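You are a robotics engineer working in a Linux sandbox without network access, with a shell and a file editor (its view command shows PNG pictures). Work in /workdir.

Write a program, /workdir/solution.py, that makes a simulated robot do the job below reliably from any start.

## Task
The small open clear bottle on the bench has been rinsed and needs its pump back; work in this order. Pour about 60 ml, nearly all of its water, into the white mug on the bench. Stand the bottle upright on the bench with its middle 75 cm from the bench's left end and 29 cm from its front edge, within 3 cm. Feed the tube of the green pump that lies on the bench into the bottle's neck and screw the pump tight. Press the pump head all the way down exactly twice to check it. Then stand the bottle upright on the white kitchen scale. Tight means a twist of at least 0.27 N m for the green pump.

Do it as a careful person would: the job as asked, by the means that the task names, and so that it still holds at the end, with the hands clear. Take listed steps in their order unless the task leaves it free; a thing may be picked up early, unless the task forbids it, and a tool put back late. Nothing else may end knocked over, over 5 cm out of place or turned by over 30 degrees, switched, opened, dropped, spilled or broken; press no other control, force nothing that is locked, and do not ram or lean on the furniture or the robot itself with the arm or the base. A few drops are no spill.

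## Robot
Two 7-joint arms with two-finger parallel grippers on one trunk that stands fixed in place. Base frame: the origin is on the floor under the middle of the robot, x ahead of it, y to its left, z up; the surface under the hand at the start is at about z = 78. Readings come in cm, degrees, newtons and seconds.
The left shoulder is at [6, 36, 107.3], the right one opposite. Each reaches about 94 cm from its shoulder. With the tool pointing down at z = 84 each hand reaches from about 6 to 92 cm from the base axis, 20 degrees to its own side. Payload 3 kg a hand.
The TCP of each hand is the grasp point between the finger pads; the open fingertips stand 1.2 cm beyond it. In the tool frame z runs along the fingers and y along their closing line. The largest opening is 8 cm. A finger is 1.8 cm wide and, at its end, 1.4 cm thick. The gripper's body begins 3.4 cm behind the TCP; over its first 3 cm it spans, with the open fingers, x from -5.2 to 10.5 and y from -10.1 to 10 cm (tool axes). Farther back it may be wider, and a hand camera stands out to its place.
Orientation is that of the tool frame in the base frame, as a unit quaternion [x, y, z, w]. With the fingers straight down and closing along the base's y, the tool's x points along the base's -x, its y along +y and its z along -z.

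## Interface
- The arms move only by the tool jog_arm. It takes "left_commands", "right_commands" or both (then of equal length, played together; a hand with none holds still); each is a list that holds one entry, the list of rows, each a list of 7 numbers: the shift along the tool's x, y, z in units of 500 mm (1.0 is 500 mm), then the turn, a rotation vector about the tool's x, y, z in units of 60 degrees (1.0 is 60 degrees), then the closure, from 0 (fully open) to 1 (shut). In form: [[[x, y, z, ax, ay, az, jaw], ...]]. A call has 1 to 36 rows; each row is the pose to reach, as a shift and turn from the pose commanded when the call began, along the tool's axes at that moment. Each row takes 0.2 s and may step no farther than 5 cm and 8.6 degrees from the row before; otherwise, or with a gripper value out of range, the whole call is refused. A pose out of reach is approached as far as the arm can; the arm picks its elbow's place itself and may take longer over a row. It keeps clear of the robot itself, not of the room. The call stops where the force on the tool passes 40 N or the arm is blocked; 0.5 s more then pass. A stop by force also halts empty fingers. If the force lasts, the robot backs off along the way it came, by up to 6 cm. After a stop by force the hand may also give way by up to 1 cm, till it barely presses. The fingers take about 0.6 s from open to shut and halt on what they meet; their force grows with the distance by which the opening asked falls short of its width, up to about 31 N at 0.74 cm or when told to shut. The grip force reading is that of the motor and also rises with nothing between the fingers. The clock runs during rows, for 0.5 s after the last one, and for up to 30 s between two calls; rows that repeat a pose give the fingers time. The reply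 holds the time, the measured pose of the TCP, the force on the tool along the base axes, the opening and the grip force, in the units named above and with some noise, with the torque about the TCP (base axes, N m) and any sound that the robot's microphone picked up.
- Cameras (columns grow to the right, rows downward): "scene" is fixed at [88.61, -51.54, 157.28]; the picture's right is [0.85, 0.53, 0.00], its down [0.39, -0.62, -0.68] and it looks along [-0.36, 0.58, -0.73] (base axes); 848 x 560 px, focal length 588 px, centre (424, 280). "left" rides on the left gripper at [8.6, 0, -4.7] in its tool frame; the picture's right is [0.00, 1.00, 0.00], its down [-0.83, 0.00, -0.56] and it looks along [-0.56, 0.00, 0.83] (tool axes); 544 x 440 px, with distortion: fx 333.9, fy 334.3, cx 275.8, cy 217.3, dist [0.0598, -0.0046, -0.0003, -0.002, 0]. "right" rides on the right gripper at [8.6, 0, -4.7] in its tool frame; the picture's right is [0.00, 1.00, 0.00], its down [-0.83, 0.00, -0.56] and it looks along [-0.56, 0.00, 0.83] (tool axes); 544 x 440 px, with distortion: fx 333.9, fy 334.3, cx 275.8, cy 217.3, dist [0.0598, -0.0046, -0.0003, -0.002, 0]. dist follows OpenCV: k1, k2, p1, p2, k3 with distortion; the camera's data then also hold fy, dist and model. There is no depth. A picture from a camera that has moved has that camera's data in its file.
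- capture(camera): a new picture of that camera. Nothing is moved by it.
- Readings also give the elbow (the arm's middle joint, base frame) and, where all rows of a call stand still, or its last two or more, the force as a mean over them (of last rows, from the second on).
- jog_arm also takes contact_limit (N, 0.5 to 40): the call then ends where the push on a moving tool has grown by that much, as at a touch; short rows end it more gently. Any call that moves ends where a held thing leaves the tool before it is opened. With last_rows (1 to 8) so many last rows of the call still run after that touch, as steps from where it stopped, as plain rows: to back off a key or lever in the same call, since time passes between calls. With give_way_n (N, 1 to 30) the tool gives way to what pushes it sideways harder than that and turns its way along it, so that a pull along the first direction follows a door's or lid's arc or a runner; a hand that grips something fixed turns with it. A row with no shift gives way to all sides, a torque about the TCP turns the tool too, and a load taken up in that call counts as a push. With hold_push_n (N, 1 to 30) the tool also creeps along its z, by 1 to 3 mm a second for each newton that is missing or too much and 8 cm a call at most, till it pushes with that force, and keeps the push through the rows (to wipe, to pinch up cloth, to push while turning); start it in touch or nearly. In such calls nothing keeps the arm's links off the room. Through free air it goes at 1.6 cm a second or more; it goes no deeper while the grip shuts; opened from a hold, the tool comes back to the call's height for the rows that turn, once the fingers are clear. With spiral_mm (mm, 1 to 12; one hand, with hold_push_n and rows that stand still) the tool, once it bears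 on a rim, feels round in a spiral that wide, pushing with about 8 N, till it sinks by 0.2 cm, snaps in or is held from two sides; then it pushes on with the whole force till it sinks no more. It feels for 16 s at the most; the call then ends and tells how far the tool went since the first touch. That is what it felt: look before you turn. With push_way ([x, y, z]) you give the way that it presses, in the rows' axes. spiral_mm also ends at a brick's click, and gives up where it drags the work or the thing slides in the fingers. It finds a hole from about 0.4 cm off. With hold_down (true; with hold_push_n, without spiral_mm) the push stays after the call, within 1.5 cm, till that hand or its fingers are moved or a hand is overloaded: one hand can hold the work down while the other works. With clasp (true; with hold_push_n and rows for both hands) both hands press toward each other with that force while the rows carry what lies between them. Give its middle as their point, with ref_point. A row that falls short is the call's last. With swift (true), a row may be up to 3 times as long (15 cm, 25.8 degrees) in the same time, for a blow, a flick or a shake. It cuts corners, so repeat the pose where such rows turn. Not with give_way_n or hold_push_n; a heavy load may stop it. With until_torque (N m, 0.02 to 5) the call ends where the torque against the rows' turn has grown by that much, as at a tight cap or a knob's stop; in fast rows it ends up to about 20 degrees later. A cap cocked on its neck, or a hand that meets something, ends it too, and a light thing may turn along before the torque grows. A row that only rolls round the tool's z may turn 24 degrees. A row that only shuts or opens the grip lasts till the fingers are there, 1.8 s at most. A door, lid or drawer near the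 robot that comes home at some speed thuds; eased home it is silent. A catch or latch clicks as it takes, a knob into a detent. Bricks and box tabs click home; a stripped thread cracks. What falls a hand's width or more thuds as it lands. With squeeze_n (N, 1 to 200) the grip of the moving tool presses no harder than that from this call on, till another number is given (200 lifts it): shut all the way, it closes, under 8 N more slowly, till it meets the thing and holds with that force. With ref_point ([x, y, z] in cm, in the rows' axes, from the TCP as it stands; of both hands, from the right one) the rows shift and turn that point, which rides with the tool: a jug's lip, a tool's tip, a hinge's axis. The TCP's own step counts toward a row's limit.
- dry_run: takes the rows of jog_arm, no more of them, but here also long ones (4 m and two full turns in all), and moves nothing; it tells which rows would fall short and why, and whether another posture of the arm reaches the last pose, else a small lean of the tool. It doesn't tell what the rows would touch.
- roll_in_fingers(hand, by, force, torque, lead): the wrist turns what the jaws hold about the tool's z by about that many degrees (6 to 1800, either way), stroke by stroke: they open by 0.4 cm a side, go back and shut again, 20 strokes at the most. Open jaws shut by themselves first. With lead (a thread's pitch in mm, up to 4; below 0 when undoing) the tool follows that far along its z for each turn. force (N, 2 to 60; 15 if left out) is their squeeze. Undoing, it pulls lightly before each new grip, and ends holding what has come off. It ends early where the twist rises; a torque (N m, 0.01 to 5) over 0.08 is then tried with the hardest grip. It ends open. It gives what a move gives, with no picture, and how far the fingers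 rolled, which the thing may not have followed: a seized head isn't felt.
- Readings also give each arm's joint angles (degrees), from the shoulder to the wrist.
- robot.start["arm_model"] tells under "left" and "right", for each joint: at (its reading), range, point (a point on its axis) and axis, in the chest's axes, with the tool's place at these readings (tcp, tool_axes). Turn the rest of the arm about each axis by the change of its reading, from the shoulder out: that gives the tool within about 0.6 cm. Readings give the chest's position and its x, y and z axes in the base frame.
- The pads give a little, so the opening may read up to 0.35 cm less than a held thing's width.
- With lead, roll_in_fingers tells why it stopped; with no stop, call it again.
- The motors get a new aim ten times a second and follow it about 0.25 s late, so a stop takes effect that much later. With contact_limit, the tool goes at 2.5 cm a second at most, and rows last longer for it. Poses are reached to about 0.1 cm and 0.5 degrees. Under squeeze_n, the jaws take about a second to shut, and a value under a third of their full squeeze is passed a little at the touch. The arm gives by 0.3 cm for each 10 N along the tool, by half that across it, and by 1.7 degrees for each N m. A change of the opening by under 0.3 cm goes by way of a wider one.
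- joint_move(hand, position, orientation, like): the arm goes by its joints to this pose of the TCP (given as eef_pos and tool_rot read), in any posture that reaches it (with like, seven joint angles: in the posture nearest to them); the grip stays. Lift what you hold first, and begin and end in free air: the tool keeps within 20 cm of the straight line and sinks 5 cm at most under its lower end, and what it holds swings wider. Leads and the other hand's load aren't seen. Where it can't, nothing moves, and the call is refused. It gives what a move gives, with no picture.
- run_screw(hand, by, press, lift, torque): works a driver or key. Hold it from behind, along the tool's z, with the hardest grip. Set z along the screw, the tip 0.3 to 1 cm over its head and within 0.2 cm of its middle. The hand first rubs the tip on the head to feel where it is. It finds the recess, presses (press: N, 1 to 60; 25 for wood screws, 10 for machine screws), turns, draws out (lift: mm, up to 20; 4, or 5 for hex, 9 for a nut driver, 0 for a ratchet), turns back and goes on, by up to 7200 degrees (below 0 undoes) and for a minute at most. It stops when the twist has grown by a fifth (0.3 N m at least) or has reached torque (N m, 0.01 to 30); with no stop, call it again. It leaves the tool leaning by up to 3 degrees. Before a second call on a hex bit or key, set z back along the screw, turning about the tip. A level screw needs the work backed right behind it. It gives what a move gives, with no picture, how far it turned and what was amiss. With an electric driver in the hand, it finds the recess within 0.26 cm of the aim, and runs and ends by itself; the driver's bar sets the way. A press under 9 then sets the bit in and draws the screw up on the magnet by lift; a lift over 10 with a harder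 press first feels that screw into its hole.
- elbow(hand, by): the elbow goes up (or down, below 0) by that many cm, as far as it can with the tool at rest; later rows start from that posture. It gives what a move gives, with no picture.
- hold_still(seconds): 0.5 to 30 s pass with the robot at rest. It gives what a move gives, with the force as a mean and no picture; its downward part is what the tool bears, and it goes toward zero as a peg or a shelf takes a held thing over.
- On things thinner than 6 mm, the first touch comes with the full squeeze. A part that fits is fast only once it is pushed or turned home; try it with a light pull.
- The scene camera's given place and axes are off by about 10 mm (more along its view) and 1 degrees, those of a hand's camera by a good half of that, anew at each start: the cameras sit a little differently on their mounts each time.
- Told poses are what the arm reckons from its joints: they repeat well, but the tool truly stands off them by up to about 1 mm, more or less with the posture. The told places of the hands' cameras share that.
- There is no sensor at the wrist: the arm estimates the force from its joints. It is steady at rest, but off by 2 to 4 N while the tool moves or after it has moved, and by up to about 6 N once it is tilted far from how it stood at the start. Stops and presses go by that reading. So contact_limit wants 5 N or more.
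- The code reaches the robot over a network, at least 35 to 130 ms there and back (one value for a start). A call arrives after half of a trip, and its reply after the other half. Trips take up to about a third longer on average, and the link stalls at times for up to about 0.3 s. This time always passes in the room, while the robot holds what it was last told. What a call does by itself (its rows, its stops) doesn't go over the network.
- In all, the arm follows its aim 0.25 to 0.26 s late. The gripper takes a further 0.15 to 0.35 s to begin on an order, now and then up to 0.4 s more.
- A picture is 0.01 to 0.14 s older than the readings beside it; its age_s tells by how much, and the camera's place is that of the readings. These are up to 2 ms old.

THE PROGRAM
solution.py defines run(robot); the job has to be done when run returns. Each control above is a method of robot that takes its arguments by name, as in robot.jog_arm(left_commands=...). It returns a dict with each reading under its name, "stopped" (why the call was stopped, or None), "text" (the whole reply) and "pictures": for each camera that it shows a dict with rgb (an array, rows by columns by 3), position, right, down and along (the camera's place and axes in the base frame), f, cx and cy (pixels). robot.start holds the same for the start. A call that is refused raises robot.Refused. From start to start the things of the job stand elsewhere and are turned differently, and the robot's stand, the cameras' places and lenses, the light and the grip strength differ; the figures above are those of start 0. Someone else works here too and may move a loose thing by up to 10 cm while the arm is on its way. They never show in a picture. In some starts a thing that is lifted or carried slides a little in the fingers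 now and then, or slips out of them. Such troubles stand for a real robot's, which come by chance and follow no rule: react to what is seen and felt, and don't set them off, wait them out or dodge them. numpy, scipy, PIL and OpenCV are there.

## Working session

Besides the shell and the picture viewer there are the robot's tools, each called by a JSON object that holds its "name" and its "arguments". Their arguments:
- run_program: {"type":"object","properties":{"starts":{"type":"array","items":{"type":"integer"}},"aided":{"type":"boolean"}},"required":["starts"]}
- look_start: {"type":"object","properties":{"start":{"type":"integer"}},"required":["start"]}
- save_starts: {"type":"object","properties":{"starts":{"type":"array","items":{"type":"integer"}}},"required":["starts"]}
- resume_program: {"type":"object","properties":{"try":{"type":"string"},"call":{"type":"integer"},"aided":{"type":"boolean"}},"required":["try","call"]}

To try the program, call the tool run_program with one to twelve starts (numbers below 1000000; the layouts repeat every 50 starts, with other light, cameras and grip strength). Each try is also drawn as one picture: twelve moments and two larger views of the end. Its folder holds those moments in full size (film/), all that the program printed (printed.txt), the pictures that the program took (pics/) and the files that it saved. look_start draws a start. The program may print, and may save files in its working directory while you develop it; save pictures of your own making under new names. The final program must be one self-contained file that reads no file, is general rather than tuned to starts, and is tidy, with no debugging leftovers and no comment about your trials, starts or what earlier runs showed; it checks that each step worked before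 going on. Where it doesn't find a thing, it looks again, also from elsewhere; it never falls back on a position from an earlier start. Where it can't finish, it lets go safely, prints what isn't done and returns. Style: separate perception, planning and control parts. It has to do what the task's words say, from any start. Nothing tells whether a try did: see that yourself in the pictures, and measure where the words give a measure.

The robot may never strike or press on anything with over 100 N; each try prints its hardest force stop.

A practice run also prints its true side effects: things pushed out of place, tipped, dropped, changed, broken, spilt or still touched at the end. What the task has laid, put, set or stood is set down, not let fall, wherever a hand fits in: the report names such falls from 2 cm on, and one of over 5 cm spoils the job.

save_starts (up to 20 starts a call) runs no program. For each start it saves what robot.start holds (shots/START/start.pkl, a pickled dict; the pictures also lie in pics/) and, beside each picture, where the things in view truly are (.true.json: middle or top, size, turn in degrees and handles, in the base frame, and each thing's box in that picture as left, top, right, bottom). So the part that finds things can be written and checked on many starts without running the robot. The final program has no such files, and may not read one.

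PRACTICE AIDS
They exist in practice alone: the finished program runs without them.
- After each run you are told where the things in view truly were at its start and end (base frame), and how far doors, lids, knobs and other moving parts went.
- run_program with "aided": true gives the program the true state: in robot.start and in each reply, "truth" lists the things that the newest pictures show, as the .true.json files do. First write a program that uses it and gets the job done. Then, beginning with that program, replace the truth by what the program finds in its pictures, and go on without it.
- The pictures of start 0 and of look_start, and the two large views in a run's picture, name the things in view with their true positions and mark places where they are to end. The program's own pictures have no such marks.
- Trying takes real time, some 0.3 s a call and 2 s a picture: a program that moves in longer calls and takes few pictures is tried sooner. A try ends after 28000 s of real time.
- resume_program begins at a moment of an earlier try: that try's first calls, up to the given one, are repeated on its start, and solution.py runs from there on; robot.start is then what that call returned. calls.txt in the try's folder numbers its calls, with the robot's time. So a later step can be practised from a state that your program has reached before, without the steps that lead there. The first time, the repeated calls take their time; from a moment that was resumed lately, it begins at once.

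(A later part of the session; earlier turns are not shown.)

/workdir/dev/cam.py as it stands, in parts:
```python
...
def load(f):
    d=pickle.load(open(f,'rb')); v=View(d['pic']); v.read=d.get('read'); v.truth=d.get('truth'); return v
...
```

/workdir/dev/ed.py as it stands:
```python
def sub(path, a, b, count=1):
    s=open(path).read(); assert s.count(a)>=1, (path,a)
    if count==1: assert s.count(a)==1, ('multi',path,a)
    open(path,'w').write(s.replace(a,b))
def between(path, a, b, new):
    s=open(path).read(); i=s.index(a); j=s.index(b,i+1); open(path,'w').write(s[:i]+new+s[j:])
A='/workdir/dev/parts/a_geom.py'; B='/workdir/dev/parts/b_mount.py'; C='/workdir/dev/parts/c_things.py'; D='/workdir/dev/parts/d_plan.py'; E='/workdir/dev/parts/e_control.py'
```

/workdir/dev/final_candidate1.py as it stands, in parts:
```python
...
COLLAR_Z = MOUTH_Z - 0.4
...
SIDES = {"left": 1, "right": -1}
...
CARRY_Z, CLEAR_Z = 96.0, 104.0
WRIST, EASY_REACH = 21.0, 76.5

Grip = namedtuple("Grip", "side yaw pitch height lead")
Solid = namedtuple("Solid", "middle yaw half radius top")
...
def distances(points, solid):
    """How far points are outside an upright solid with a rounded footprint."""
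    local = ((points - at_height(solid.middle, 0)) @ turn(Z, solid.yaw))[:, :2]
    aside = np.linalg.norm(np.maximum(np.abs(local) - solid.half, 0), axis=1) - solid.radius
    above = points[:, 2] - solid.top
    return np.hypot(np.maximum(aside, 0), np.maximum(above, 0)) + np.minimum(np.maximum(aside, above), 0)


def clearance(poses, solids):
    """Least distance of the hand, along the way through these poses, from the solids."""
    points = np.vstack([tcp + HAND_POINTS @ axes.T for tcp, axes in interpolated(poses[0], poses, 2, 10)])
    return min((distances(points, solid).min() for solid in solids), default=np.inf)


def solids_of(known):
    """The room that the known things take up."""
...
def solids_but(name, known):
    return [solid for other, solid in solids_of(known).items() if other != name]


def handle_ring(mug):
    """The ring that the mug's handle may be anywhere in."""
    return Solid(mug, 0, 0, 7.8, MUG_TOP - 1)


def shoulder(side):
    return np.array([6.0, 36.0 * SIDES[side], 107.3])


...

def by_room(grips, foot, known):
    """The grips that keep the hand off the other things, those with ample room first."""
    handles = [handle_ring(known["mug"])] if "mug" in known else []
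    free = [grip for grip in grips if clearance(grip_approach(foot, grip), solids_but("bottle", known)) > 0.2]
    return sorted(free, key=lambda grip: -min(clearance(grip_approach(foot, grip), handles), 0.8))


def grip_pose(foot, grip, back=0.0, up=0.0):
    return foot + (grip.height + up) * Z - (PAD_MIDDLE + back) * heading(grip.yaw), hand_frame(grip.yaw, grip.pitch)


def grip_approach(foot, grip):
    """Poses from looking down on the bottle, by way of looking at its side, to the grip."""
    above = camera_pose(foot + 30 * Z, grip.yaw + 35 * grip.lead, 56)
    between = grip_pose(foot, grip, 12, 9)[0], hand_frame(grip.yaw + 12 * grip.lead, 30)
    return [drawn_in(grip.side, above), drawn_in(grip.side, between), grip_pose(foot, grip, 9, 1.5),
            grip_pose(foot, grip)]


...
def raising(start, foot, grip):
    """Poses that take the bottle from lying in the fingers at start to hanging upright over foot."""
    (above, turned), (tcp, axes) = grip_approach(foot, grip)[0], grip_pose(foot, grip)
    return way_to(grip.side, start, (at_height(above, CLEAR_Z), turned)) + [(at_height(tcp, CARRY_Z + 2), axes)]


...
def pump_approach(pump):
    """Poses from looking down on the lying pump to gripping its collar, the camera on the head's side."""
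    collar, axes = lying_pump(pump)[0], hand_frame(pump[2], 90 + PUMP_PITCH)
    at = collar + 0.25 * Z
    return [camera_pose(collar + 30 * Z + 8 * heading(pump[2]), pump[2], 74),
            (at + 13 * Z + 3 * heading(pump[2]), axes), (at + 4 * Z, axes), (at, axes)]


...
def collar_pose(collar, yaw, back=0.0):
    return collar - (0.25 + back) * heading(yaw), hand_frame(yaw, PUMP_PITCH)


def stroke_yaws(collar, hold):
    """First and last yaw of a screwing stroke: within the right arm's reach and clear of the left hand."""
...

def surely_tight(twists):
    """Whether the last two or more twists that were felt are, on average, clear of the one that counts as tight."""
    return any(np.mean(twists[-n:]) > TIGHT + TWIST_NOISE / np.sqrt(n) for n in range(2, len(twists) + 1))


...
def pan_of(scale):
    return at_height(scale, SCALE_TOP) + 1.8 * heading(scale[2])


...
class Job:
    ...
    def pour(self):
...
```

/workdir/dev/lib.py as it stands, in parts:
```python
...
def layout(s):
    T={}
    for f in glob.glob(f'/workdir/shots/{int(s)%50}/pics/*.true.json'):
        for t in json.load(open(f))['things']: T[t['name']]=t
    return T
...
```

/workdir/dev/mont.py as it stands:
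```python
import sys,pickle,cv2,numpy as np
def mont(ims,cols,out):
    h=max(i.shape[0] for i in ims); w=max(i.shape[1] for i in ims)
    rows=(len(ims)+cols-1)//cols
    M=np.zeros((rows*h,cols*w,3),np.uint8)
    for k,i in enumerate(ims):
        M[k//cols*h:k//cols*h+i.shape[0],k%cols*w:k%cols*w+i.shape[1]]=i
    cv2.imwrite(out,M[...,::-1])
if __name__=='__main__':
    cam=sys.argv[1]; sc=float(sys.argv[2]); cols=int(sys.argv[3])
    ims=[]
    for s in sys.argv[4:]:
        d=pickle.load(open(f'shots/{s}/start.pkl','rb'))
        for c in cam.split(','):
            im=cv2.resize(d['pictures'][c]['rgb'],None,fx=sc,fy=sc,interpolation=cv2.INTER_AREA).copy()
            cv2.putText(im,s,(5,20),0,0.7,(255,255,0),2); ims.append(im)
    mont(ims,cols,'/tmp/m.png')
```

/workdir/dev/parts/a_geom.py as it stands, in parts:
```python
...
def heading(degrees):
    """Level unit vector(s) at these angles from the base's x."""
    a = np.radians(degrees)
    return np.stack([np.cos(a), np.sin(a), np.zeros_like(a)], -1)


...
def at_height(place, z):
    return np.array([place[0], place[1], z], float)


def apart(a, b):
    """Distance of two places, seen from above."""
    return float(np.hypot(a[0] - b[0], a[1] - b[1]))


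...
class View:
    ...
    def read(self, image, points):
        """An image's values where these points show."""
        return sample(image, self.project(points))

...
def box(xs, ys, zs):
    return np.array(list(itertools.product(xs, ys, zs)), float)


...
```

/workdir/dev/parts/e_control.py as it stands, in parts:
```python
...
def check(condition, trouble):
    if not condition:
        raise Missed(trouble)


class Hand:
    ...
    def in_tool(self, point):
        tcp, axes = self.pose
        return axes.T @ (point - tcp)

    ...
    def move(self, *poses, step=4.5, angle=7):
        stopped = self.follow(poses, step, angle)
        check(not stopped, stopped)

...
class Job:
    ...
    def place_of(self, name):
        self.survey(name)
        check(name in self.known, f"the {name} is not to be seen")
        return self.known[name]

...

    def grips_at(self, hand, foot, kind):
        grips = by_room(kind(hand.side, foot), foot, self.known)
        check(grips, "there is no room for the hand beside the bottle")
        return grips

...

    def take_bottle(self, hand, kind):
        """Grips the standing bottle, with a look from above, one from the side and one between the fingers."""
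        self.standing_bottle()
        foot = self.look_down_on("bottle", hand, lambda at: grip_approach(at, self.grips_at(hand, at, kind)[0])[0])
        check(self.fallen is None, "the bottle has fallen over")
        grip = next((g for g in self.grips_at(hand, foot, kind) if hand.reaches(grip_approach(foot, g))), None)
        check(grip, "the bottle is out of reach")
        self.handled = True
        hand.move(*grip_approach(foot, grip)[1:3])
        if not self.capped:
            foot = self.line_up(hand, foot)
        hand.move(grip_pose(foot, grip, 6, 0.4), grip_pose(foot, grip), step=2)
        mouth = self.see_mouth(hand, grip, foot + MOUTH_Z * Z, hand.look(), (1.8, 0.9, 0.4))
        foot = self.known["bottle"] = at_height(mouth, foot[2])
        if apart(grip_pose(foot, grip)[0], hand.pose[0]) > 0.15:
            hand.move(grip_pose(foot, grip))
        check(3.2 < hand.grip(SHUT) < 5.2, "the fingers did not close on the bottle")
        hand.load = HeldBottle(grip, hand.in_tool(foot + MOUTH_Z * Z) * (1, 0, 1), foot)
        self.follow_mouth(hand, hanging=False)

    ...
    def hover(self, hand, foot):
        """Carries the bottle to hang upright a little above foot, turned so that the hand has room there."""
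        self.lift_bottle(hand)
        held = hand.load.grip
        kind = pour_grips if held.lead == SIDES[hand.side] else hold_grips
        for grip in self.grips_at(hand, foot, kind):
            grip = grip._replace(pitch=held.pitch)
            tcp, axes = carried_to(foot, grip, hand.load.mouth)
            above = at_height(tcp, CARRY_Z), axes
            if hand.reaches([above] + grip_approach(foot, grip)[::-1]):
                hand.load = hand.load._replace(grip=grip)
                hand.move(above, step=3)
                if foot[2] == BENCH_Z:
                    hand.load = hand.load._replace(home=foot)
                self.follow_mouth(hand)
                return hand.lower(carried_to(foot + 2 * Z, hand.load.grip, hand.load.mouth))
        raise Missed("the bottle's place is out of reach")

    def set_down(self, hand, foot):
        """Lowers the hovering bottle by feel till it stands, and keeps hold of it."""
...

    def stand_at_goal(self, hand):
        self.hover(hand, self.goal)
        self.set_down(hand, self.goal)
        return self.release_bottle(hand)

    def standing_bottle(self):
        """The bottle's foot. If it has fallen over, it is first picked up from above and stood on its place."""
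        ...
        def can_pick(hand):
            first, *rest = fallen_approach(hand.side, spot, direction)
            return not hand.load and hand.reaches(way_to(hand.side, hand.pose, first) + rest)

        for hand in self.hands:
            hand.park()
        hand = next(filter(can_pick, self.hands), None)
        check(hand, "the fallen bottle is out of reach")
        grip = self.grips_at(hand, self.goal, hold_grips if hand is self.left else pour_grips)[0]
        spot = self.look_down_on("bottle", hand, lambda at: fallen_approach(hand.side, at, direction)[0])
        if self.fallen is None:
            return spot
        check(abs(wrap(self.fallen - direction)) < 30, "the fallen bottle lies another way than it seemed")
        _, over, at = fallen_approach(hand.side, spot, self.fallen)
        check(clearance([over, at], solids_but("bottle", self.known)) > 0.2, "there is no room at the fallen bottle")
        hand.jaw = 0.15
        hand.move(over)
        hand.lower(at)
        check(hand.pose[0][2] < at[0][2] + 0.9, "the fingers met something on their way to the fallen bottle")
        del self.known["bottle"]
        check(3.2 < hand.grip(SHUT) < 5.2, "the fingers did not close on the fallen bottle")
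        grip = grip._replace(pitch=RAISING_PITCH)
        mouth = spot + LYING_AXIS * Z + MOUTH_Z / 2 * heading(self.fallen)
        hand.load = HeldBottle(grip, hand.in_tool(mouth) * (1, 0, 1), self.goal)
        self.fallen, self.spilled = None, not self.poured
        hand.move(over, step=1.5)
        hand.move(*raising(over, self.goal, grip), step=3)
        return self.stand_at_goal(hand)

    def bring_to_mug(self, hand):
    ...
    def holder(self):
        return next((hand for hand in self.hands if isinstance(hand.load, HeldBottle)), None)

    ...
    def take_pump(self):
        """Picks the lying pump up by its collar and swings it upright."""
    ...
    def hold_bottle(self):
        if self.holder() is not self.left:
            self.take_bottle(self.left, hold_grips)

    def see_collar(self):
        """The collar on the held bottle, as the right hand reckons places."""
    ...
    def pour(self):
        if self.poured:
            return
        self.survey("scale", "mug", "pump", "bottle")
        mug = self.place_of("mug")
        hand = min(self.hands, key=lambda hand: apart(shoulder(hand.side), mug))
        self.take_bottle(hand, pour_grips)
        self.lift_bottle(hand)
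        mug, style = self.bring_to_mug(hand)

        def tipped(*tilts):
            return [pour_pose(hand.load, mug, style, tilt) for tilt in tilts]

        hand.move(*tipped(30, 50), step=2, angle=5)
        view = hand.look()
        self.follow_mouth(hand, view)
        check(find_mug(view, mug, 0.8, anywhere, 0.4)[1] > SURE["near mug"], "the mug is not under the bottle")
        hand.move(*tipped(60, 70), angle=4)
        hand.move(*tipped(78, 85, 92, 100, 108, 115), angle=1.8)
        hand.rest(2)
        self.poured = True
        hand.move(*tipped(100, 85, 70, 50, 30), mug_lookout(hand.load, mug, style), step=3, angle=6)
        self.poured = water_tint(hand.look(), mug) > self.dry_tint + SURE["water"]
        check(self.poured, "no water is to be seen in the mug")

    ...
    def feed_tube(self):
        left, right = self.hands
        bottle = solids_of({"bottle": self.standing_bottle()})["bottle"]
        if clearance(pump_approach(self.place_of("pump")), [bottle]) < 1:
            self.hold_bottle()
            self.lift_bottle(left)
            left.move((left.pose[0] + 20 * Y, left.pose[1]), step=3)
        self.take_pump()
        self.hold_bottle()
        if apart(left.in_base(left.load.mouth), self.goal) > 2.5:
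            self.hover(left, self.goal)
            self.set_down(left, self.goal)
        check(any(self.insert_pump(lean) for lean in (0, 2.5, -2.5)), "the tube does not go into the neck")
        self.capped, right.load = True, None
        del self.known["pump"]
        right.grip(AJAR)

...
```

```bash
cd /workdir && md5sum solution.py dev/final_candidate1.py && ls runs/036_start36 runs/036_start36/film && ls runs/036_start36/pics | head -20 && head -30 runs/036_start36/calls.txt && cat dev/lib.py
```

```text
501978db796c69d4c20a8a9129a3df12  solution.py
501978db796c69d4c20a8a9129a3df12  dev/final_candidate1.py
runs/036_start36:
calls.txt
film
film.png
pics
printed.txt
solution.py

runs/036_start36/film:
00_0s.png
01_28s.png
02_60s.png
03_86s.png
04_109s.png
05_143s.png
06_191s.png
07_246s.png
08_309s.png
09_390s.png
10_481s.png
11_590s.png
000_left.json
000_left.png
000_right.json
000_right.png
000_scene.json
000_scene.png
005_left.json
005_left.png
008_left.json
008_left.png
013_left.json
013_left.png
018_left.json
018_left.png
021_left.json
021_left.png
025_left.json
025_left.png
028_left.json
028_left.png
1 2.7 s jog_arm
2 4.5 s jog_arm
3 5.6 s hold_still
4 5.8 s capture
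5 8.1 s jog_arm
6 9.3 s hold_still
7 9.4 s capture
8 14.9 s jog_arm
9 16.7 s jog_arm
10 17.8 s hold_still
11 18.0 s capture
12 18.5 s dry_run
13 21.0 s jog_arm
14 22.1 s hold_still
15 22.2 s capture
16 24.6 s jog_arm
17 25.7 s hold_still
18 25.8 s capture
19 28.2 s jog_arm
20 29.3 s hold_still
21 29.5 s capture
22 30.9 s jog_arm
23 32.0 s hold_still
24 32.1 s capture
25 34.4 s jog_arm
26 35.5 s hold_still
27 35.7 s capture
28 36.3 s dry_run
29 37.7 s jog_arm
30 38.9 s hold_still
import sys,pickle,glob,os,time
sys.path.insert(0,'/workdir/dev')
from mont import mont
for _f in sorted(glob.glob('/workdir/dev/parts/*.py')): exec(compile(open(_f).read(),_f,'exec'))
np.set_printoptions(precision=2,suppress=True,linewidth=200)
def raw(d,n):
    r=pickle.load(open(f'{d}/{n}.pkl','rb')); rd=r['read']; p=r['pic']
    h='left' if np.linalg.norm(p['position']-np.array(rd['left_eef_pos']))<11 else 'right'
    R=Rotation.from_quat(rd[h+'_tool_rot']).as_matrix()
    return p,h,(np.array(p['position'])-R@[8.56,0,-4.67],R),rd[h+'_opening'],r['truth']
_M={}
def mounts(d):
    if d not in _M:
        f=d+'/mounts.pk'
        if not os.path.exists(f):
            S={'left':[],'right':[]}
            for g in sorted(glob.glob(d+'/*.pkl')):
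                try: p,h,pose,op,_=raw(d,os.path.basename(g)[:-4])
                except Exception: continue
                if op>7.8 and 'fy' in p: S[h].append((p,pose,op))
            pickle.dump({h:find_mount(S[h][:4])[0] for h in S if S[h]},open(f,'wb'))
        _M[d]=pickle.load(open(f,'rb'))
    return _M[d]
def view(d,n,md=None):
    p,h,pose,op,T=raw(d,n); v=View(p,mounts(md or d)[h]); v.tool=pose; v.truth=T; v.hand=h; v.opening=op; return v
def canvas(v,sc=1,box=None,gamma=.7):
    u0,v0,u1,v1=box or (0,0,v.rgb.shape[1],v.rgb.shape[0])
    M=np.array([[sc,0,(.5-u0)*sc-.5],[0,sc,(.5-v0)*sc-.5]])
    im=cv2.warpAffine((255*(v.rgb/255)**gamma).astype(np.uint8),M,(int((u1-u0)*sc),int((v1-v0)*sc)),flags=cv2.INTER_CUBIC)
    def draw(P,col=(255,0,0),r=1):
        for u in v.project(np.asarray(P).reshape(-1,3)):
            q=M@[u[0],u[1],1]
            if abs(q).max()<5000: cv2.circle(im,(int(round(q[0])),int(round(q[1]))),r,col,-1)
    return im,draw
def label(im,t): cv2.putText(im,t,(4,18),0,.55,(255,255,0),2); return im
R9=sorted(glob.glob('/workdir/runs/009*'))
import json
def layout(s):
    T={}
    for f in glob.glob(f'/workdir/shots/{int(s)%50}/pics/*.true.json'):
        for t in json.load(open(f))['things']: T[t['name']]=t
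    return T
def shot(s,c): return pickle.load(open(f'/workdir/shots/{s}/start.pkl','rb'))['pictures'][c]
def view(d,n,md=None,wood=None):
    p,h,pose,op,T=raw(d,n); v=View(p,mounts(md or d)[h],wood); v.tool=pose; v.truth=T; v.hand=h; v.opening=op; hide_fingers(v,pose,op); return v
def looks(d):
    Ls=pickle.load(open(f'{d}/looks.pk','rb')); fs=sorted((f for f in glob.glob(d+'/pics/*.png') if not os.path.basename(f).startswith('000_')),key=lambda f:int(os.path.basename(f).split('_')[0]))
    for L,f in zip(Ls,fs): L['file']=f
    return Ls
def lview(d,L,mount=None):
    if not isinstance(L,dict): L=[x for x in looks(d) if x['n']==L][0]
    h=L['hand']; p=dict(L['pic'],rgb=cv2.imread(L['file'])[...,::-1]); rd=L['read']
    v=View(p,L['mount'] if mount is None else mount,L['wood']); v.L=L; v.truth=L['truth']; v.hand=h; v.opening=rd[h+'_opening']; v.picture=p
    v.poses={k:(np.array(rd[k+'_eef_pos']),Rotation.from_quat(rd[k+'_tool_rot']).as_matrix()) for k in ('left','right')}
    v.tool=v.poses[h]; hide_fingers(v,v.tool,v.opening); return v
```

View /workdir/runs/036_start36/film.png

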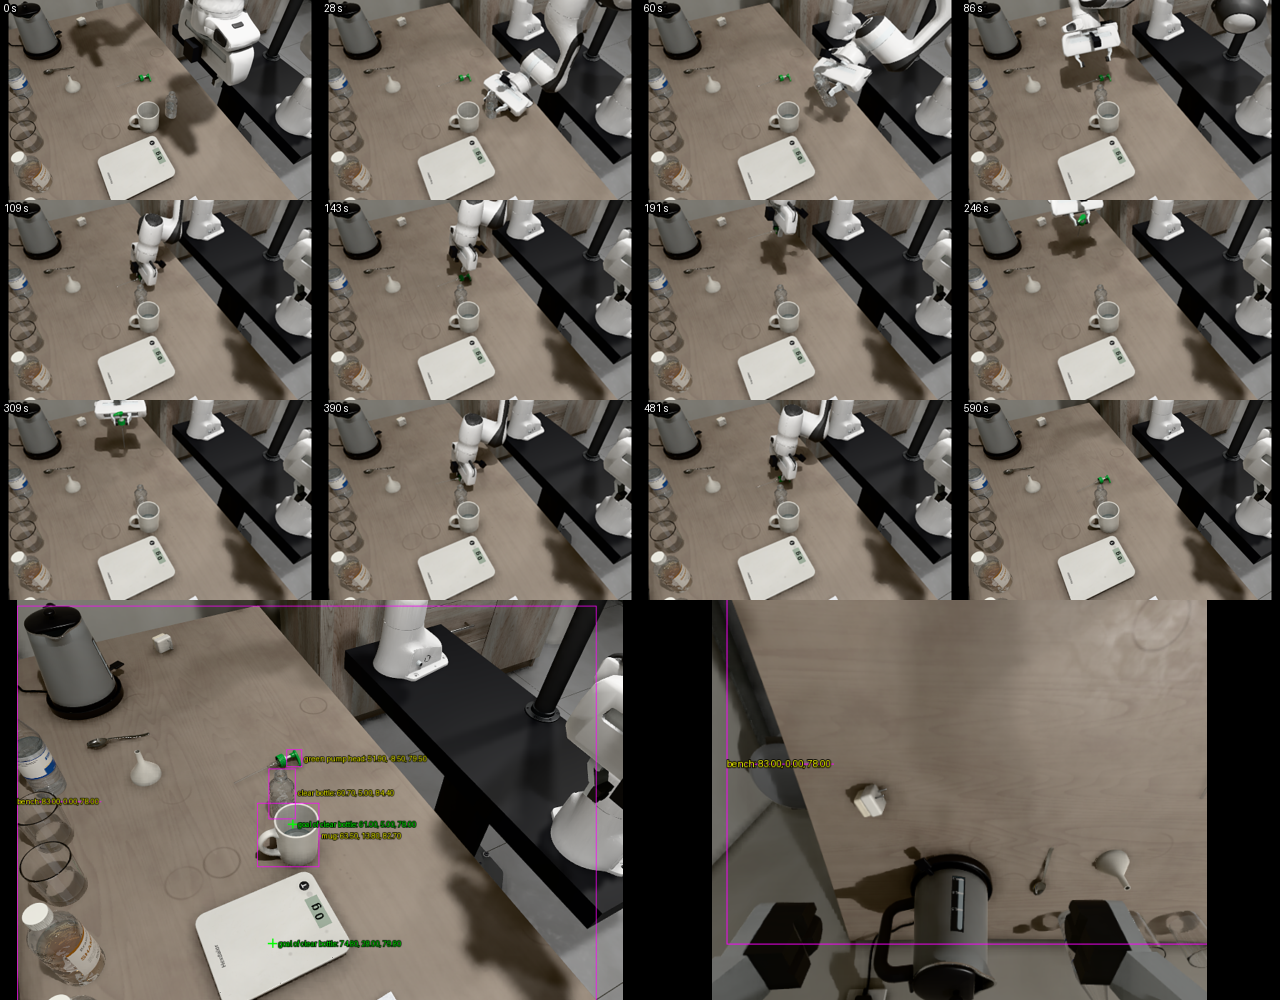

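```bash
cd /workdir && ls shots | sort -n | tr '\n' ' ' && cat > dev/f1.py <<'EOF'
exec(open('/workdir/dev/lib.py').read())
rows=[]
for s in range(30):
    try: T=layout(s)
    except Exception as e: continue
    if 'mug' not in T: continue
    b=np.array(T['bench'].get('top',T['bench'].get('centre')))
    g=b+[-22,5,0]
    m=np.array(T['mug']['centre'])-1.9*heading(T['mug']['yaw'])*0
    rows.append((s,g[:2],(m-g)[:2],T['mug']['yaw'],(np.array(T['clear bottle']['centre'])-g)[:2]))
for r in rows: print(*r)
print(T['mug'],T['bench'])
EOF
python dev/f1.py; cat dev/fake.py | head -80
```

```text
0 1 2 3 4 5 6 7 8 9 10 11 12 13 14 15 16 17 18 19 20 21 22 23 24 25 26 27 28 29 0 [61. -5.] [26.  -5.4] -81.0 [-5.8 12.1]
1 [61.  5.] [18.6 -2. ] -3.0 [-6.3 11.9]
2 [66. -5.] [ 25.6 -10.8] -54.0 [-6.8  8.5]
3 [71.  0.] [18.9 -3. ] -106.0 [-8.9 11.9]
4 [66. -5.] [22.2  5.8] -19.0 [-9.2 11.9]
5 [71.  0.] [11.7  3.3] -134.0 [-10.2  11.3]
6 [61.  0.] [18.9 -3.2] 83.0 [-8.6 12.4]
7 [66.  0.] [25.6 -8.2] -93.0 [-1.7  8.5]
8 [71. -5.] [16.3 -8.8] -141.0 [-5.5 11.1]
9 [71.  5.] [16.6 -8.4] 148.0 [-3.4  8.7]
10 [71.  5.] [ 11.5 -26.5] -114.0 [-4.1 11.9]
11 [71. -5.] [13.9 -8.4] 169.0 [-7.3 10.5]
12 [66.  5.] [ 10.7 -25.6] -114.0 [-7.8 11.2]
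13 [66.  5.] [ 19.  -12.1] -39.0 [-4.2 12.3]
14 [61.  0.] [28.8 -1.1] -155.0 [-2.   9.5]
15 [66.  0.] [12.   6.3] 69.0 [-4.7  8.2]
16 [61.  0.] [ 13.6 -11.8] -9.0 [-2.2  9.4]
17 [66.  0.] [24.4 -3.8] 116.0 [-11.    9.1]
18 [61.  0.] [28.4 -4. ] -85.0 [-6.7  9.6]
19 [66. -5.] [23.7 -1.2] 30.0 [-8.3 12.3]
20 [66.  5.] [  8.3 -29. ] -68.0 [-9.1  8.2]
21 [66.  0.] [  5.1 -26.4] -103.0 [-3.5 11.5]
22 [71.  0.] [18.6 -6.2] 78.0 [-10.9   9.5]
23 [71.  5.] [21.9  6.6] 162.0 [-7.6 11.9]
24 [66.  5.] [  6.1 -24.6] -99.0 [-2.7  8.9]
25 [71.  0.] [ 10.5 -27. ] 2.0 [-10.9   8.8]
26 [61. -5.] [14.4  0.9] -169.0 [-1.3  9.5]
27 [56.  0.] [28.6 -7. ] 123.0 [-5.7  8.8]
28 [66.  0.] [22.5  1.9] 99.0 [-3.7 11.4]
29 [66.  5.] [21.8  3.7] -143.0 [-4.6  8.3]
{'name': 'mug', 'centre': [87.8, 8.7, 82.7], 'size': [11.6, 7.8, 9.5], 'yaw': -143.0, 'tilt': 0, 'foot_top_z': [78.0, 87.5], 'handles': [[83.5, 5.4, 83.5]], 'box': [66, 272, 156, 348]} {'name': 'bench', 'top': [88.0, 0.0, 78.0], 'size': [154.0, 50.0], 'yaw': -90.0, 'box': [-12, -16, 560, 390]}
exec(open('/workdir/dev/lib.py').read())
import traceback
s=int(sys.argv[1]); T=layout(s); B=np.array(T['bench']['top']); GOAL=B+[-22,5,0]
W=dict(bottle=at_height(T['clear bottle']['centre'],78),mug=(np.array(T['mug']['centre'])-1.9*heading(T['mug']['yaw']))[:2],pump=np.array([B[0]-28.87,B[1]-10,180,112.]),scale=np.array([B[0]-10,B[1]+28,0.]),turn=0)
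class R:
    class Refused(Exception): pass
    def __init__(r):
        r.start=pickle.load(open(f'shots/{s}/start.pkl','rb')); r.st=dict(r.start); r.t=0; r.n=0; r.hold={}
    def pose(r,h): return np.array(r.st[h+'_eef_pos']),Rotation.from_quat(r.st[h+'_tool_rot']).as_matrix()
    def jog_arm(r,**k):
        h='left' if 'left_commands' in k else 'right'; rows=np.array(k[h+'_commands'][0]); assert len(rows)<=36
        d=np.diff(np.vstack([np.zeros(7),rows]),axis=0); assert np.linalg.norm(d[:,:3],axis=1).max()*50<5 and np.linalg.norm(d[:,3:6],axis=1).max()*60<8.6,d
        p,A=r.pose(h); q=p+A@rows[-1,:3]*50; A2=A@Rotation.from_rotvec(rows[-1,3:6]*60,degrees=True).as_matrix(); stop=None
        fr=sys._getframe(1); names=[]
        while fr:
            if isinstance(fr.f_locals.get('self'),Job) and fr.f_code.co_name[0]!='<': names.append(fr.f_code.co_name)
            fr=fr.f_back
        f=g=names[0]
        if 'contact_limit' in k:
            floor={'set_down':q[2]+1,'seat_collar':90.9}.get(f,0)
            if q[2]<floor: q[2]=floor; stop='force'
        if f=='press':
            r.cmd=getattr(r,'cmd',p[2])+(A@rows[-1,:3])[2]*50; d=95.46-r.cmd
            q[2]=r.cmd if d<0 else 95.46-min(1.1,d*.52); r.st['right_contact_force']=[0,0,max(q[2]-r.cmd,0)/.056]
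        if f=='stroke':
            W['turn']+=25
            if W['turn']>540: r.st['right_ft_torque']=[0,0,.5]; r.st['left_ft_torque']=[0,0,-.5]
        jaw=rows[-1,6]
        if jaw<1: r.st['right_ft_torque']=r.st['left_ft_torque']=[0,0,0]; r.st[h+'_opening']=8*(1-jaw); r.hold.pop(h,None)
        elif r.st[h+'_opening']>4:
            r.st[h+'_opening']={'take_bottle':3.9,'press_twice':0}.get(g,2.78)
            if g=='take_bottle': r.hold[h]=A.T@(W['bottle']+MOUTH_Z*Z-p)
        if h in r.hold: W['bottle']=q+A2@r.hold[h]-MOUTH_Z*Z
        r.st[h+'_eef_pos']=q; r.st[h+'_tool_rot']=Rotation.from_matrix(A2).as_quat(); r.t+=len(rows)*.2+.6; r.n+=1
        if len(sys.argv)>2: print(f,g,h,len(rows),q-at_height(GOAL,0),'%.0f %.0f'%(bearing(np.cross(Z,A2[:,1])),np.degrees(np.arctan2(-A2[2,2],A2[2,0]))),jaw)
        return dict(r.st,stopped=stop)
    def dry_run(r,**k): return dict(text='every row is in reach')
    def hold_still(r,seconds): r.t+=seconds; return dict(r.st)
    def capture(r,camera):
        p,A=r.pose(camera); r.looks=getattr(r,'looks',0)+1
        return dict(pictures={camera:dict(r.start['pictures'][camera],position=p+A@CAMERA,right=A@[0,1,0],down=A@[-.83,0,-.56],along=A@[-.56,0,.83])})
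find_mount=lambda s:(np.zeros(4),1)
find_bench_corner=lambda v:(GOAL+[-29,75,0],0)
find_bottle=lambda v,n,r,a:(a(np.zeros((2,2))),(W['bottle'].copy(),1))[1]; fit_bottle=find_capped_bottle=lambda v,n,r,g=0:(W['bottle'].round(3),1)
find_mug=lambda v,n,r,a,s=0:(a(np.zeros((2,2))),(W['mug'],1))[1]; find_scale=lambda v,n,r,s=0,y=0:(W['scale'].copy(),1); find_pump=lambda *a:(W['pump'],1)
find_mouth=lambda v,e,a,s:(e,1); find_collar=lambda v,e,a:(e,1); find_held_pump=lambda v,t:((np.array([.05,0,.25]),13.),1); fit_lying_pump=lambda v,s:(s[0],1)
find_fallen_bottle=find_fallen_capped_bottle=lambda *a:(None,0)
_lg=Job.let_go
def lg(self):
    if sys.exc_info()[1]: traceback.print_exc(); sys.exit()
    _lg(self)
Job.let_go=lg
r=R(); t=time.time(); run(r); print(r.t,r.n,r.looks,time.time()-t)
```

```bash
cd /workdir && cat > dev/f2.py <<'EOF'
exec(open('/workdir/dev/lib.py').read())
extra={30:((88,-10),(90.1,-14.9,93),(56.5,6.9)),31:((78,-5),(82.5,6.5,155),(47,10)),32:((93,-10),(84.2,-5.8,119),(63.6,6.9)),33:((83,-5),(84.6,.6,18),(53.2,11.1)),
34:((88,0),(83.9,-6.1,-85),(60.2,16.5)),35:((73,-10),(78.4,1.3,-95),(41.3,4.8)),36:((83,0),(63.5,13.8,-3),(51.8,13.2)),37:((93,-10),(92.6,-16.4,168),(64.8,3.1)),38:((88,-5),(89.9,-6.3,-170),(62.9,8)),39:((83,-10),(88.7,-1.3,118),(55.4,4.5))}
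def world(s):
    if s in extra: B,m,b=extra[s]; B=at_height(B,78)
    else:
        T=layout(s); B=np.array(T['bench']['top']); m=(*T['mug']['centre'][:2],T['mug']['yaw']); b=T['clear bottle']['centre']
    return B+[-22,5,0],dict(bottle=at_height(b,78),mug=np.array(m[:2])-1.9*heading(m[2])[:2],pump=np.array([B[0]-28.87,B[1]-10,180,112.]),scale=np.array([B[0]-10,B[1]+28,0.]))
def best(kind,side,foot,K):
    g=by_room(kind(side,foot),foot,K)
    if not g: return '   none   ',None
    P=grip_approach(foot,g[0]); return '%4.0f %4.1f '%(g[0].yaw,clearance(P,[handle_ring(K['mug'])])),g[0]
if __name__=='__main__':
  print('s  mug-rel  hand | pour@bottle | pour@goal | hold@goal | strokes hard ring | pump hard ring| hold@pan')
  for s in range(40):
    G,K=world(s); side='left' if K['mug'][1]>0 else 'right'
    K2={k:v for k,v in K.items() if k!='pump'}
    a,_=best(pour_grips,side,K['bottle'],K); b,_=best(pour_grips,side,G,K); c,h=best(hold_grips,'left',G,K2); d,_=best(hold_grips,'left',pan_of(K['scale']),K2)
    st=''
    if h:
        col=G+COLLAR_Z*Z; f,l=stroke_yaws(col,h); P=[collar_pose(col,f),collar_pose(col,l)]
        st='%3.0f-%3.0f %4.1f %4.1f'%(f,l,clearance(P,solids_but('bottle',K2)),clearance(P,[handle_ring(K['mug'])]))
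    P=pump_approach(K['pump'])
    print('%2d'%s,'%5.1f %5.1f'%tuple(K['mug']-G[:2]),side[0],'|',a,'|',b,'|',c,'|',st,'| %4.1f %4.1f'%(clearance(P,solids_but('pump',dict(K,bottle=G))),clearance(P,[handle_ring(K['mug'])])),'|',d)
EOF
time python dev/f2.py
```

```text
s  mug-rel  hand | pour@bottle | pour@goal | hold@goal | strokes hard ring | pump hard ring| hold@pan
 0  25.7  -3.5 r |  -17 25.8  |  -29 15.7  |  -60 13.5  | 125- 58  7.7  4.7 |  4.7 22.0 |  -60 20.2 
 1  16.7  -1.9 l |   37 12.2  |   29  5.6  |  -60  4.4  | 130- 58  1.5  2.1 |  4.7 14.3 |  -60 14.8 
 2  24.5  -9.3 r |  -21 26.8  |  -31 17.0  |  -60 14.6  | 123- 58  7.9  4.9 |  4.7 19.5 |  -60 24.6 
 3  19.4  -1.2 r |  -18 22.1  |  -29  9.0  |  -60  6.8  | 113- 58  3.8  2.2 |  4.7 17.1 |  -60 15.1 
 4  20.4   6.4 l |   28 18.4  |   24 12.4  |  -60  5.8  | 123- 58  6.7  3.5 |  4.7 20.2 |  -60  9.0 
 5  13.0   4.7 l |   34 11.8  |   29  4.8  |  -42  1.0  | 113- 76  1.8  2.2 |  4.7 12.8 |  -60  7.4 
 6  18.7  -5.1 r |  -12 22.1  |  -25 10.3  |  -60  7.4  | 129- 58  2.3  2.2 |  4.7 14.8 |  -60 18.4 
 7  25.7  -6.3 r |  -21 22.0  |  -27 16.9  |  -60 14.4  | 127- 58  8.2  5.1 |  4.7 21.3 |  -60 22.6 
 8  17.8  -7.6 r |  -23 20.0  |  -33 10.3  |  -60  8.0  | 115- 58  2.3  2.2 |  4.7 13.2 |  -60 20.5 
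 9  18.2  -9.4 r |  -19 17.9  |  -26 11.7  |  -60  9.5  | 110- 58  2.9  2.3 |  4.7 13.3 |  -60 22.4 
10  12.3 -24.8 r |  -17 27.7  |  -26 16.0  |  -60 18.9  | 110- 58  3.2  3.3 |  4.7  8.9 |  -60 36.6 
11  15.8  -8.8 r |  -22 20.1  |  -33  9.2  |  -60  7.3  | 115- 58  1.9  1.9 |  4.7 11.0 |  -60 21.2 
12  11.5 -23.9 r |  -13 27.6  |  -24 14.6  |  -60 17.7  | 124- 58  2.9  2.7 |  4.7  7.8 |  -60 35.6 
13  17.5 -10.9 r |  -14 20.5  |  -24 11.6  |  -60 10.0  | 124- 58  3.0  2.1 |  4.7 12.5 |  -60 23.6 
14  30.5  -0.3 r |  -17 25.1  |  -25 19.9  |  -60 17.3  | 129- 58 12.3  8.8 |  4.7 27.6 |  -60 19.8 
15  11.3   4.5 l |   31  4.5  |   27  3.3  |  -42 -0.7  | 127- 76  1.2  1.8 |  4.7 11.2 |  -60  7.3 
16  11.7 -11.5 r |  -17 13.4  |  -25  6.6  |  -60  7.1  | 129- 58  0.5  0.5 |  4.7  6.6 |  -60 23.3 
17  25.2  -5.5 r |  -15 30.0  |  -27 16.2  |  -60 13.6  | 127- 58  7.6  4.6 |  4.7 21.0 |  -60 21.7 
18  28.2  -2.1 r |  -15 27.9  |  -25 18.1  |  -60 15.7  | 129- 58 10.0  6.6 |  4.7 24.8 |  -60 20.3 
19  22.1  -2.2 r |  -18 24.5  |  -31 11.7  |  -60  9.6  | 123- 58  4.5  2.9 |  4.7 19.1 |  -60 17.2 
20   7.6 -27.2 r |  -14 26.6  |  -24 15.8  |  -60 18.7  | 124- 58  3.1  3.4 |  4.7  5.2 |  -60 39.0 
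21   5.5 -24.5 r |  -18 23.7  |  -27 12.7  |  -60 15.4  | 127- 58  2.5  2.7 |  4.7  3.0 |  -60 36.5 
22  18.2  -8.1 r |  -18 24.4  |  -29 11.0  |  -60  8.7  | 113- 58  2.5  2.2 |  4.7 13.6 |  -60 21.1 
23  23.7   6.0 l |   40 19.4  |   33 14.5  |  -60  9.2  | 110- 58 10.5  7.0 |  4.7 23.1 |  -60 11.0 
24   6.4 -22.7 r |  -17 19.8  |  -24 11.2  |  -60 14.2  | 124- 58  2.3  2.0 |  4.7  2.7 |  -60 34.6 
25   8.6 -27.1 r |  -18 28.7  |  -29 16.4  |  -60 19.0  | 113- 58  3.2  3.4 |  4.7  6.2 |  -60 38.8 
26  16.3   1.3 r |  -21 10.5  |  -29  5.3  |  -60  3.4  | 125- 58  1.3  2.2 |  4.7 14.5 |  -60 11.6 
27  29.6  -8.6 r |  -13 29.7  |  -22 21.9  |  -60 18.9  | 130- 58 10.5  8.0 |  4.7 24.7 |  -60 26.6 
28  22.8   0.0 l |   34 15.8  |   27 12.1  |  -60 10.0  | 127- 58  5.2  3.2 |  4.7 20.6 |  -60 15.7 
29  23.3   4.8 l |   36 16.1  |   31 13.8  |  -60  9.0  | 124- 58  8.2  4.9 |  4.7 22.4 |  -60 11.8 
30  24.2 -11.8 r |  -18 31.1  |  -31 18.0  |  -60 15.7  | 123- 58  7.4  5.3 |  4.7 19.1 |  -60 26.8 
31  28.2   5.7 l |   26 26.2  |   22 19.5  |  -60 13.7  | 130- 58 11.8  8.3 |  4.7 27.3 |  -60 13.5 
32  14.1  -2.5 r |  -21 16.4  |  -33  4.4  |  -60  2.2  | 115- 58  1.2  1.7 |  4.7 11.7 |  -60 14.6 
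33  21.8   0.0 l |   30 19.1  |   25 11.3  |  -60  9.0  | 129- 58  4.2  2.7 |  4.7 19.7 |  -60 15.2 
34  17.7  -9.2 r |  -14 20.5  |  -24 11.1  |  -60  9.0  | 124- 58  2.7  2.1 |  4.7 12.9 |  -60 22.1 
35  27.6   8.2 l |   17 27.1  |   16 19.9  |  -60 12.9  | 130- 58 12.6  9.1 |  4.7 27.5 |  -60 11.0 
36   0.6   8.9 l |   12  0.9  |   49 -1.6  |    none    |  |  4.7  7.2 |  -60  4.7 
37  23.5 -11.8 r |  -24 26.4  |  -33 17.3  |  -60 15.1  | 115- 58  8.0  5.0 |  4.7 18.3 |  -60 26.5 
38  25.8  -6.0 r |  -20 23.1  |  -27 16.9  |  -60 14.3  | 127- 58  8.2  5.1 |  4.7 21.4 |  -60 22.4 
39  28.6   2.0 r |  -19 26.0  |  -29 17.4  |  -60 14.8  | 125- 58 11.3  7.9 |  4.7 26.7 |  -60 16.9 
real	0m5.957s
user	0m5.328s
sys	0m0.787s
```

```bash
cd /workdir && cp -r dev/parts dev/parts_bak_2200 && python - <<'EOF'
exec(open('dev/ed.py').read())
sub(D,"""WRIST, EASY_REACH = 21.0, 76.5
""","""WRIST, EASY_REACH = 21.0, 76.5
AMPLE_ROOM, ENOUGH_ROOM = 0.8, -1.0
""")
between(D,"def by_room(","def grip_pose(",'''def by_room(side, foot, kinds, known):
    """The grips that keep the hand off the other things, the roomiest first; of a later kind only if need be."""
    def rooms_of(kind):
        return {grip: room(grip_approach(foot, grip), known) for grip in kind(side, foot)}

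    rooms = max(map(rooms_of, kinds), key=lambda found: min(max(found.values()), ENOUGH_ROOM))
    return sorted((grip for grip in rooms if rooms[grip] > -np.inf), key=lambda grip: -rooms[grip])


''')
sub(D,'''def shoulder(side):''','''def room(poses, known):
    """The hand's distance along these poses from where the mug's handle may be; -inf if it would meet a thing."""
    if clearance(poses, solids_but("bottle", known)) < 0.2:
        return -np.inf
    return min(clearance(poses, [handle_ring(known["mug"])] if "mug" in known else []), AMPLE_ROOM)


def shoulder(side):''')
sub(D,'''def surely_tight(twists):''','''def room_to_fit(foot, known):
    """The room that both hands have to fit the pump to the bottle on foot, once the pump is off the bench."""
    known = {name: place for name, place in known.items() if name != "pump"}
    holds, collar = by_room("left", foot, [hold_grips], known), foot + COLLAR_Z * Z
    if not holds:
        return -np.inf
    stroke = [collar_pose(collar, yaw) for yaw in stroke_yaws(collar, holds[0])]
    return min(room(grip_approach(foot, holds[0]), known), room(stroke, known))


def work_site(foot, goal, known):
    """Where the bottle is to stand while the pump is fetched and fitted: on foot if it may, else near the goal."""
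    def off_pump(site):
        return "pump" not in known or clearance(pump_approach(known["pump"]), solids_of({"bottle": site}).values()) > 1

    def suits(site):
        vacant = all(distances(site[None], solid)[0] > 4 for solid in solids_but("bottle", known))
        return (vacant and off_pump(site) and room_to_fit(site, known) >= AMPLE_ROOM
                and by_room("left", site, [hold_grips, pour_grips], known))

    if off_pump(foot) and room_to_fit(foot, known) > ENOUGH_ROOM:
        return foot
    sites = goal + box(range(-16, 1, 2), range(-4, 15, 2), (0,))
    return next(filter(suits, sorted(sites, key=lambda site: apart(site, goal))), foot)


def surely_tight(twists):''')

sub(E,'''    def grips_at(self, hand, foot, kind):
        grips = by_room(kind(hand.side, foot), foot, self.known)
''','''    def grips_at(self, hand, foot, kinds):
        grips = by_room(hand.side, foot, kinds, self.known)
''')
sub(E,"def take_bottle(self, hand, kind):","def take_bottle(self, hand, *kinds):")
sub(E,"self.grips_at(hand, at, kind)[0])[0])","self.grips_at(hand, at, kinds)[0])[0])")
sub(E,"for g in self.grips_at(hand, foot, kind) if","for g in self.grips_at(hand, foot, kinds) if")
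sub(E,'''        kind = pour_grips if held.lead == SIDES[hand.side] else hold_grips
        for grip in self.grips_at(hand, foot, kind):
            grip = grip._replace(pitch=held.pitch)
''','''        kinds = (pour_grips, hold_grips) if held.lead == SIDES[hand.side] else (hold_grips, pour_grips)
        for grip in self.grips_at(hand, foot, kinds):
            grip = grip._replace(pitch=held.pitch, height=held.height)
''')
sub(E,'''    def stand_at_goal(self, hand):
        self.hover(hand, self.goal)
        self.set_down(hand, self.goal)
''','''    def stand_at(self, hand, foot):
        self.hover(hand, foot)
        self.set_down(hand, foot)
''')
sub(E,'''        grip = self.grips_at(hand, self.goal, hold_grips if hand is self.left else pour_grips)[0]
''','''        foot = work_site(self.goal, self.goal, self.known) if self.capped else self.goal
        grip = self.grips_at(hand, foot, [hold_grips, pour_grips] if hand is self.left else [pour_grips])[0]
''')
sub(E,"hand.in_tool(mouth) * (1, 0, 1), self.goal)","hand.in_tool(mouth) * (1, 0, 1), foot)")
sub(E,'''        hand.move(*raising(over, self.goal, grip), step=3)
        return self.stand_at_goal(hand)
''','''        hand.move(*raising(over, foot, grip), step=3)
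        return self.stand_at(hand, foot)
''')
sub(E,'''        mug = self.place_of("mug")
        hand = min(self.hands, key=lambda hand: apart(shoulder(hand.side), mug))
''','''        mug, foot = self.place_of("mug"), self.standing_bottle()
        hands = [hand for hand in self.hands if by_room(hand.side, foot, [pour_grips], self.known)]
        hand = min(hands or self.hands, key=lambda hand: apart(shoulder(hand.side), mug))
''')
sub(E,'''            self.take_bottle(self.left, hold_grips)
        check(apart(self.stand_at_goal(self.holder()), self.goal) < 2, "the bottle stands off its place")
''','''            self.take_bottle(self.left, hold_grips, pour_grips)
        check(apart(self.stand_at(self.holder(), self.goal), self.goal) < 2, "the bottle stands off its place")
''')
between(E,'''        bottle = solids_of({"bottle": self.standing_bottle()})["bottle"]''','''            self.hover(left, self.goal)
            self.set_down(left, self.goal)
        check(any(''','''        self.place_of("pump")
        foot = self.standing_bottle()
        site = work_site(foot, self.goal, self.known)
        if apart(site, foot) > 0.5:
            self.take_bottle(left, hold_grips, pour_grips)
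            foot = self.stand_at(left, site)
        check(room_to_fit(foot, self.known) > -np.inf, "there is no room to fit the pump")
        self.take_pump()
        self.hold_bottle()
        if apart(left.load.home, self.goal) > 2.5 and room_to_fit(self.goal, self.known) > ENOUGH_ROOM:
''')
EOF
grep -n "stand_at_goal\|by_room\|grips_at" dev/parts/*.py; sed -n '/def feed_tube/,/def screw_tight/p' dev/parts/e_control.py; cat dev/mkfault.py dev/fault.py
```

```text
dev/parts/d_plan.py:155:def by_room(side, foot, kinds, known):
dev/parts/d_plan.py:259:    holds, collar = by_room("left", foot, [hold_grips], known), foot + COLLAR_Z * Z
dev/parts/d_plan.py:274:                and by_room("left", site, [hold_grips, pour_grips], known))
dev/parts/e_control.py:285:    def grips_at(self, hand, foot, kinds):
dev/parts/e_control.py:286:        grips = by_room(hand.side, foot, kinds, self.known)
dev/parts/e_control.py:302:        foot = self.look_down_on("bottle", hand, lambda at: grip_approach(at, self.grips_at(hand, at, kinds)[0])[0])
dev/parts/e_control.py:304:        grip = next((g for g in self.grips_at(hand, foot, kinds) if hand.reaches(grip_approach(foot, g))), None)
dev/parts/e_control.py:335:        for grip in self.grips_at(hand, foot, kinds):
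dev/parts/e_control.py:390:        grip = self.grips_at(hand, foot, [hold_grips, pour_grips] if hand is self.left else [pour_grips])[0]
dev/parts/e_control.py:585:        hands = [hand for hand in self.hands if by_room(hand.side, foot, [pour_grips], self.known)]
    def feed_tube(self):
        left, right = self.hands
        self.place_of("pump")
        foot = self.standing_bottle()
        site = work_site(foot, self.goal, self.known)
        if apart(site, foot) > 0.5:
            self.take_bottle(left, hold_grips, pour_grips)
            foot = self.stand_at(left, site)
        check(room_to_fit(foot, self.known) > -np.inf, "there is no room to fit the pump")
        self.take_pump()
        self.hold_bottle()
        if apart(left.load.home, self.goal) > 2.5 and room_to_fit(self.goal, self.known) > ENOUGH_ROOM:
            self.hover(left, self.goal)
            self.set_down(left, self.goal)
        check(any(self.insert_pump(lean) for lean in (0, 2.5, -2.5)), "the tube does not go into the neck")
        self.capped, right.load = True, None
        del self.known["pump"]
        right.grip(AJAR)

    def screw_tight(self):
exec(open('/workdir/dev/lib.py').read())
K={int(a.split('=')[0])%50:a.split('=')[1] for a in sys.argv[1:]}
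LAY={s:tuple(layout(s)['clear bottle']['centre'][:2]) for s in range(30) if 'clear bottle' in layout(s)}
open('/tmp/fault.py','w').write(f'\n_KINDS={K}\n_LAY={LAY}\n'+open('/workdir/dev/fault.py').read())
os.system('python /workdir/dev/build.py dev /tmp/fault.py')

# practice only: drops things on purpose. layout is told by the bottle's true place at the start
import glob as _glob, json as _json
def _layout():
    c = np.array(_T['clear bottle']['centre'][:2]); return min(_LAY, key=lambda k: np.linalg.norm(c - _LAY[k]))
_F = {}
def _drop(hand, tilt=0, shift=(0, 0, 0)):
    tcp, axes = hand.pose; load = hand.load; _log('##### FAULT', _F.pop('kind'))
    if tilt or any(shift): hand.move((tcp + shift, axes @ turn(Z, tilt)))
    for jaw in (0.1, 1.0): hand.readings.update(hand.robot.jog_arm(**{hand.side + '_commands': [[[0, 0, 0, 0, 0, 0, jaw]] * 3]}))
    if tilt: hand.readings.update(hand.robot.jog_arm(**hand.commands(hand.pose, interpolated(hand.pose, [(hand.pose[0], axes)], 4, 7))))
_init = Job.__init__
def _init2(self, robot):
    _init(self, robot); _F['kind'] = _KINDS.get(_layout()); print('fault', _F['kind'])
Job.__init__ = _init2
_jog = Hand.jog
def _jog2(self, start, poses, **o):
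    k, w = _F.get('kind'), _where()
    if k and self.load:
        z = self.pose[0][2]
        if k == 'empty' and w.startswith('stand_on_bench') and w.endswith('hover') and poses[-1][0][2] < 90: _drop(self, 30)
        if k == 'emptyhigh' and w.startswith('stand_on_bench') and w.endswith('hover'): _drop(self)
        if k == 'capped' and w == 'stand_on_scale/hover': _drop(self, 30, (0, 4, 0))
        if k == 'cappedscale' and w == 'stand_on_scale/hover' and poses[-1][0][2] < 90: _drop(self, 30, (0, 0, -4))
        if k == 'pumplow' and w == 'feed_tube/take_pump' and z > 82: _drop(self, 0, (0, 0, 8))
        if k == 'pumphigh' and w.endswith('lower_tube'): _drop(self)
        if k == 'pumpin' and w.endswith('lower_tube') and z < 97: _drop(self)
        if k == 'pumptip' and w.endswith('lower_tube') and z < 101.8: _drop(self)
    return _jog(self, start, poses, **o)
Hand.jog = _jog2
TRIES = 5
_rng = np.random.default_rng()
_survey = Job.survey
def _survey2(self, *names):
    _survey(self, *names)
    if _F.get('kind') == 'moved' and len(names) == 4:
        _F.pop('kind')
        for n in names:
            s = _rng.uniform(7, 10) * heading(_rng.uniform(0, 360))[:2]; self.known[n] = np.array(self.known[n]); self.known[n][:2] += s; _log('##### FAULT moved', n, s)
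Job.survey = _survey2
_ldo = Job.look_down_on
def _ldo2(self, name, hand, pose_over):
    p = np.array(_ldo(self, name, hand, pose_over)); key = (name, self.poured)
    if _F.get('kind') == 'movedlate' and key not in _F:
        _F[key] = 1; s = _rng.uniform(3, 7) * heading(yaw_and_pitch(hand.pose[1])[0] + 180 + _rng.uniform(-50, 50))[:2]; p[:2] += s; self.known[name] = p; _log('##### FAULT late', name, s)
    return p
Job.look_down_on = _ldo2
```

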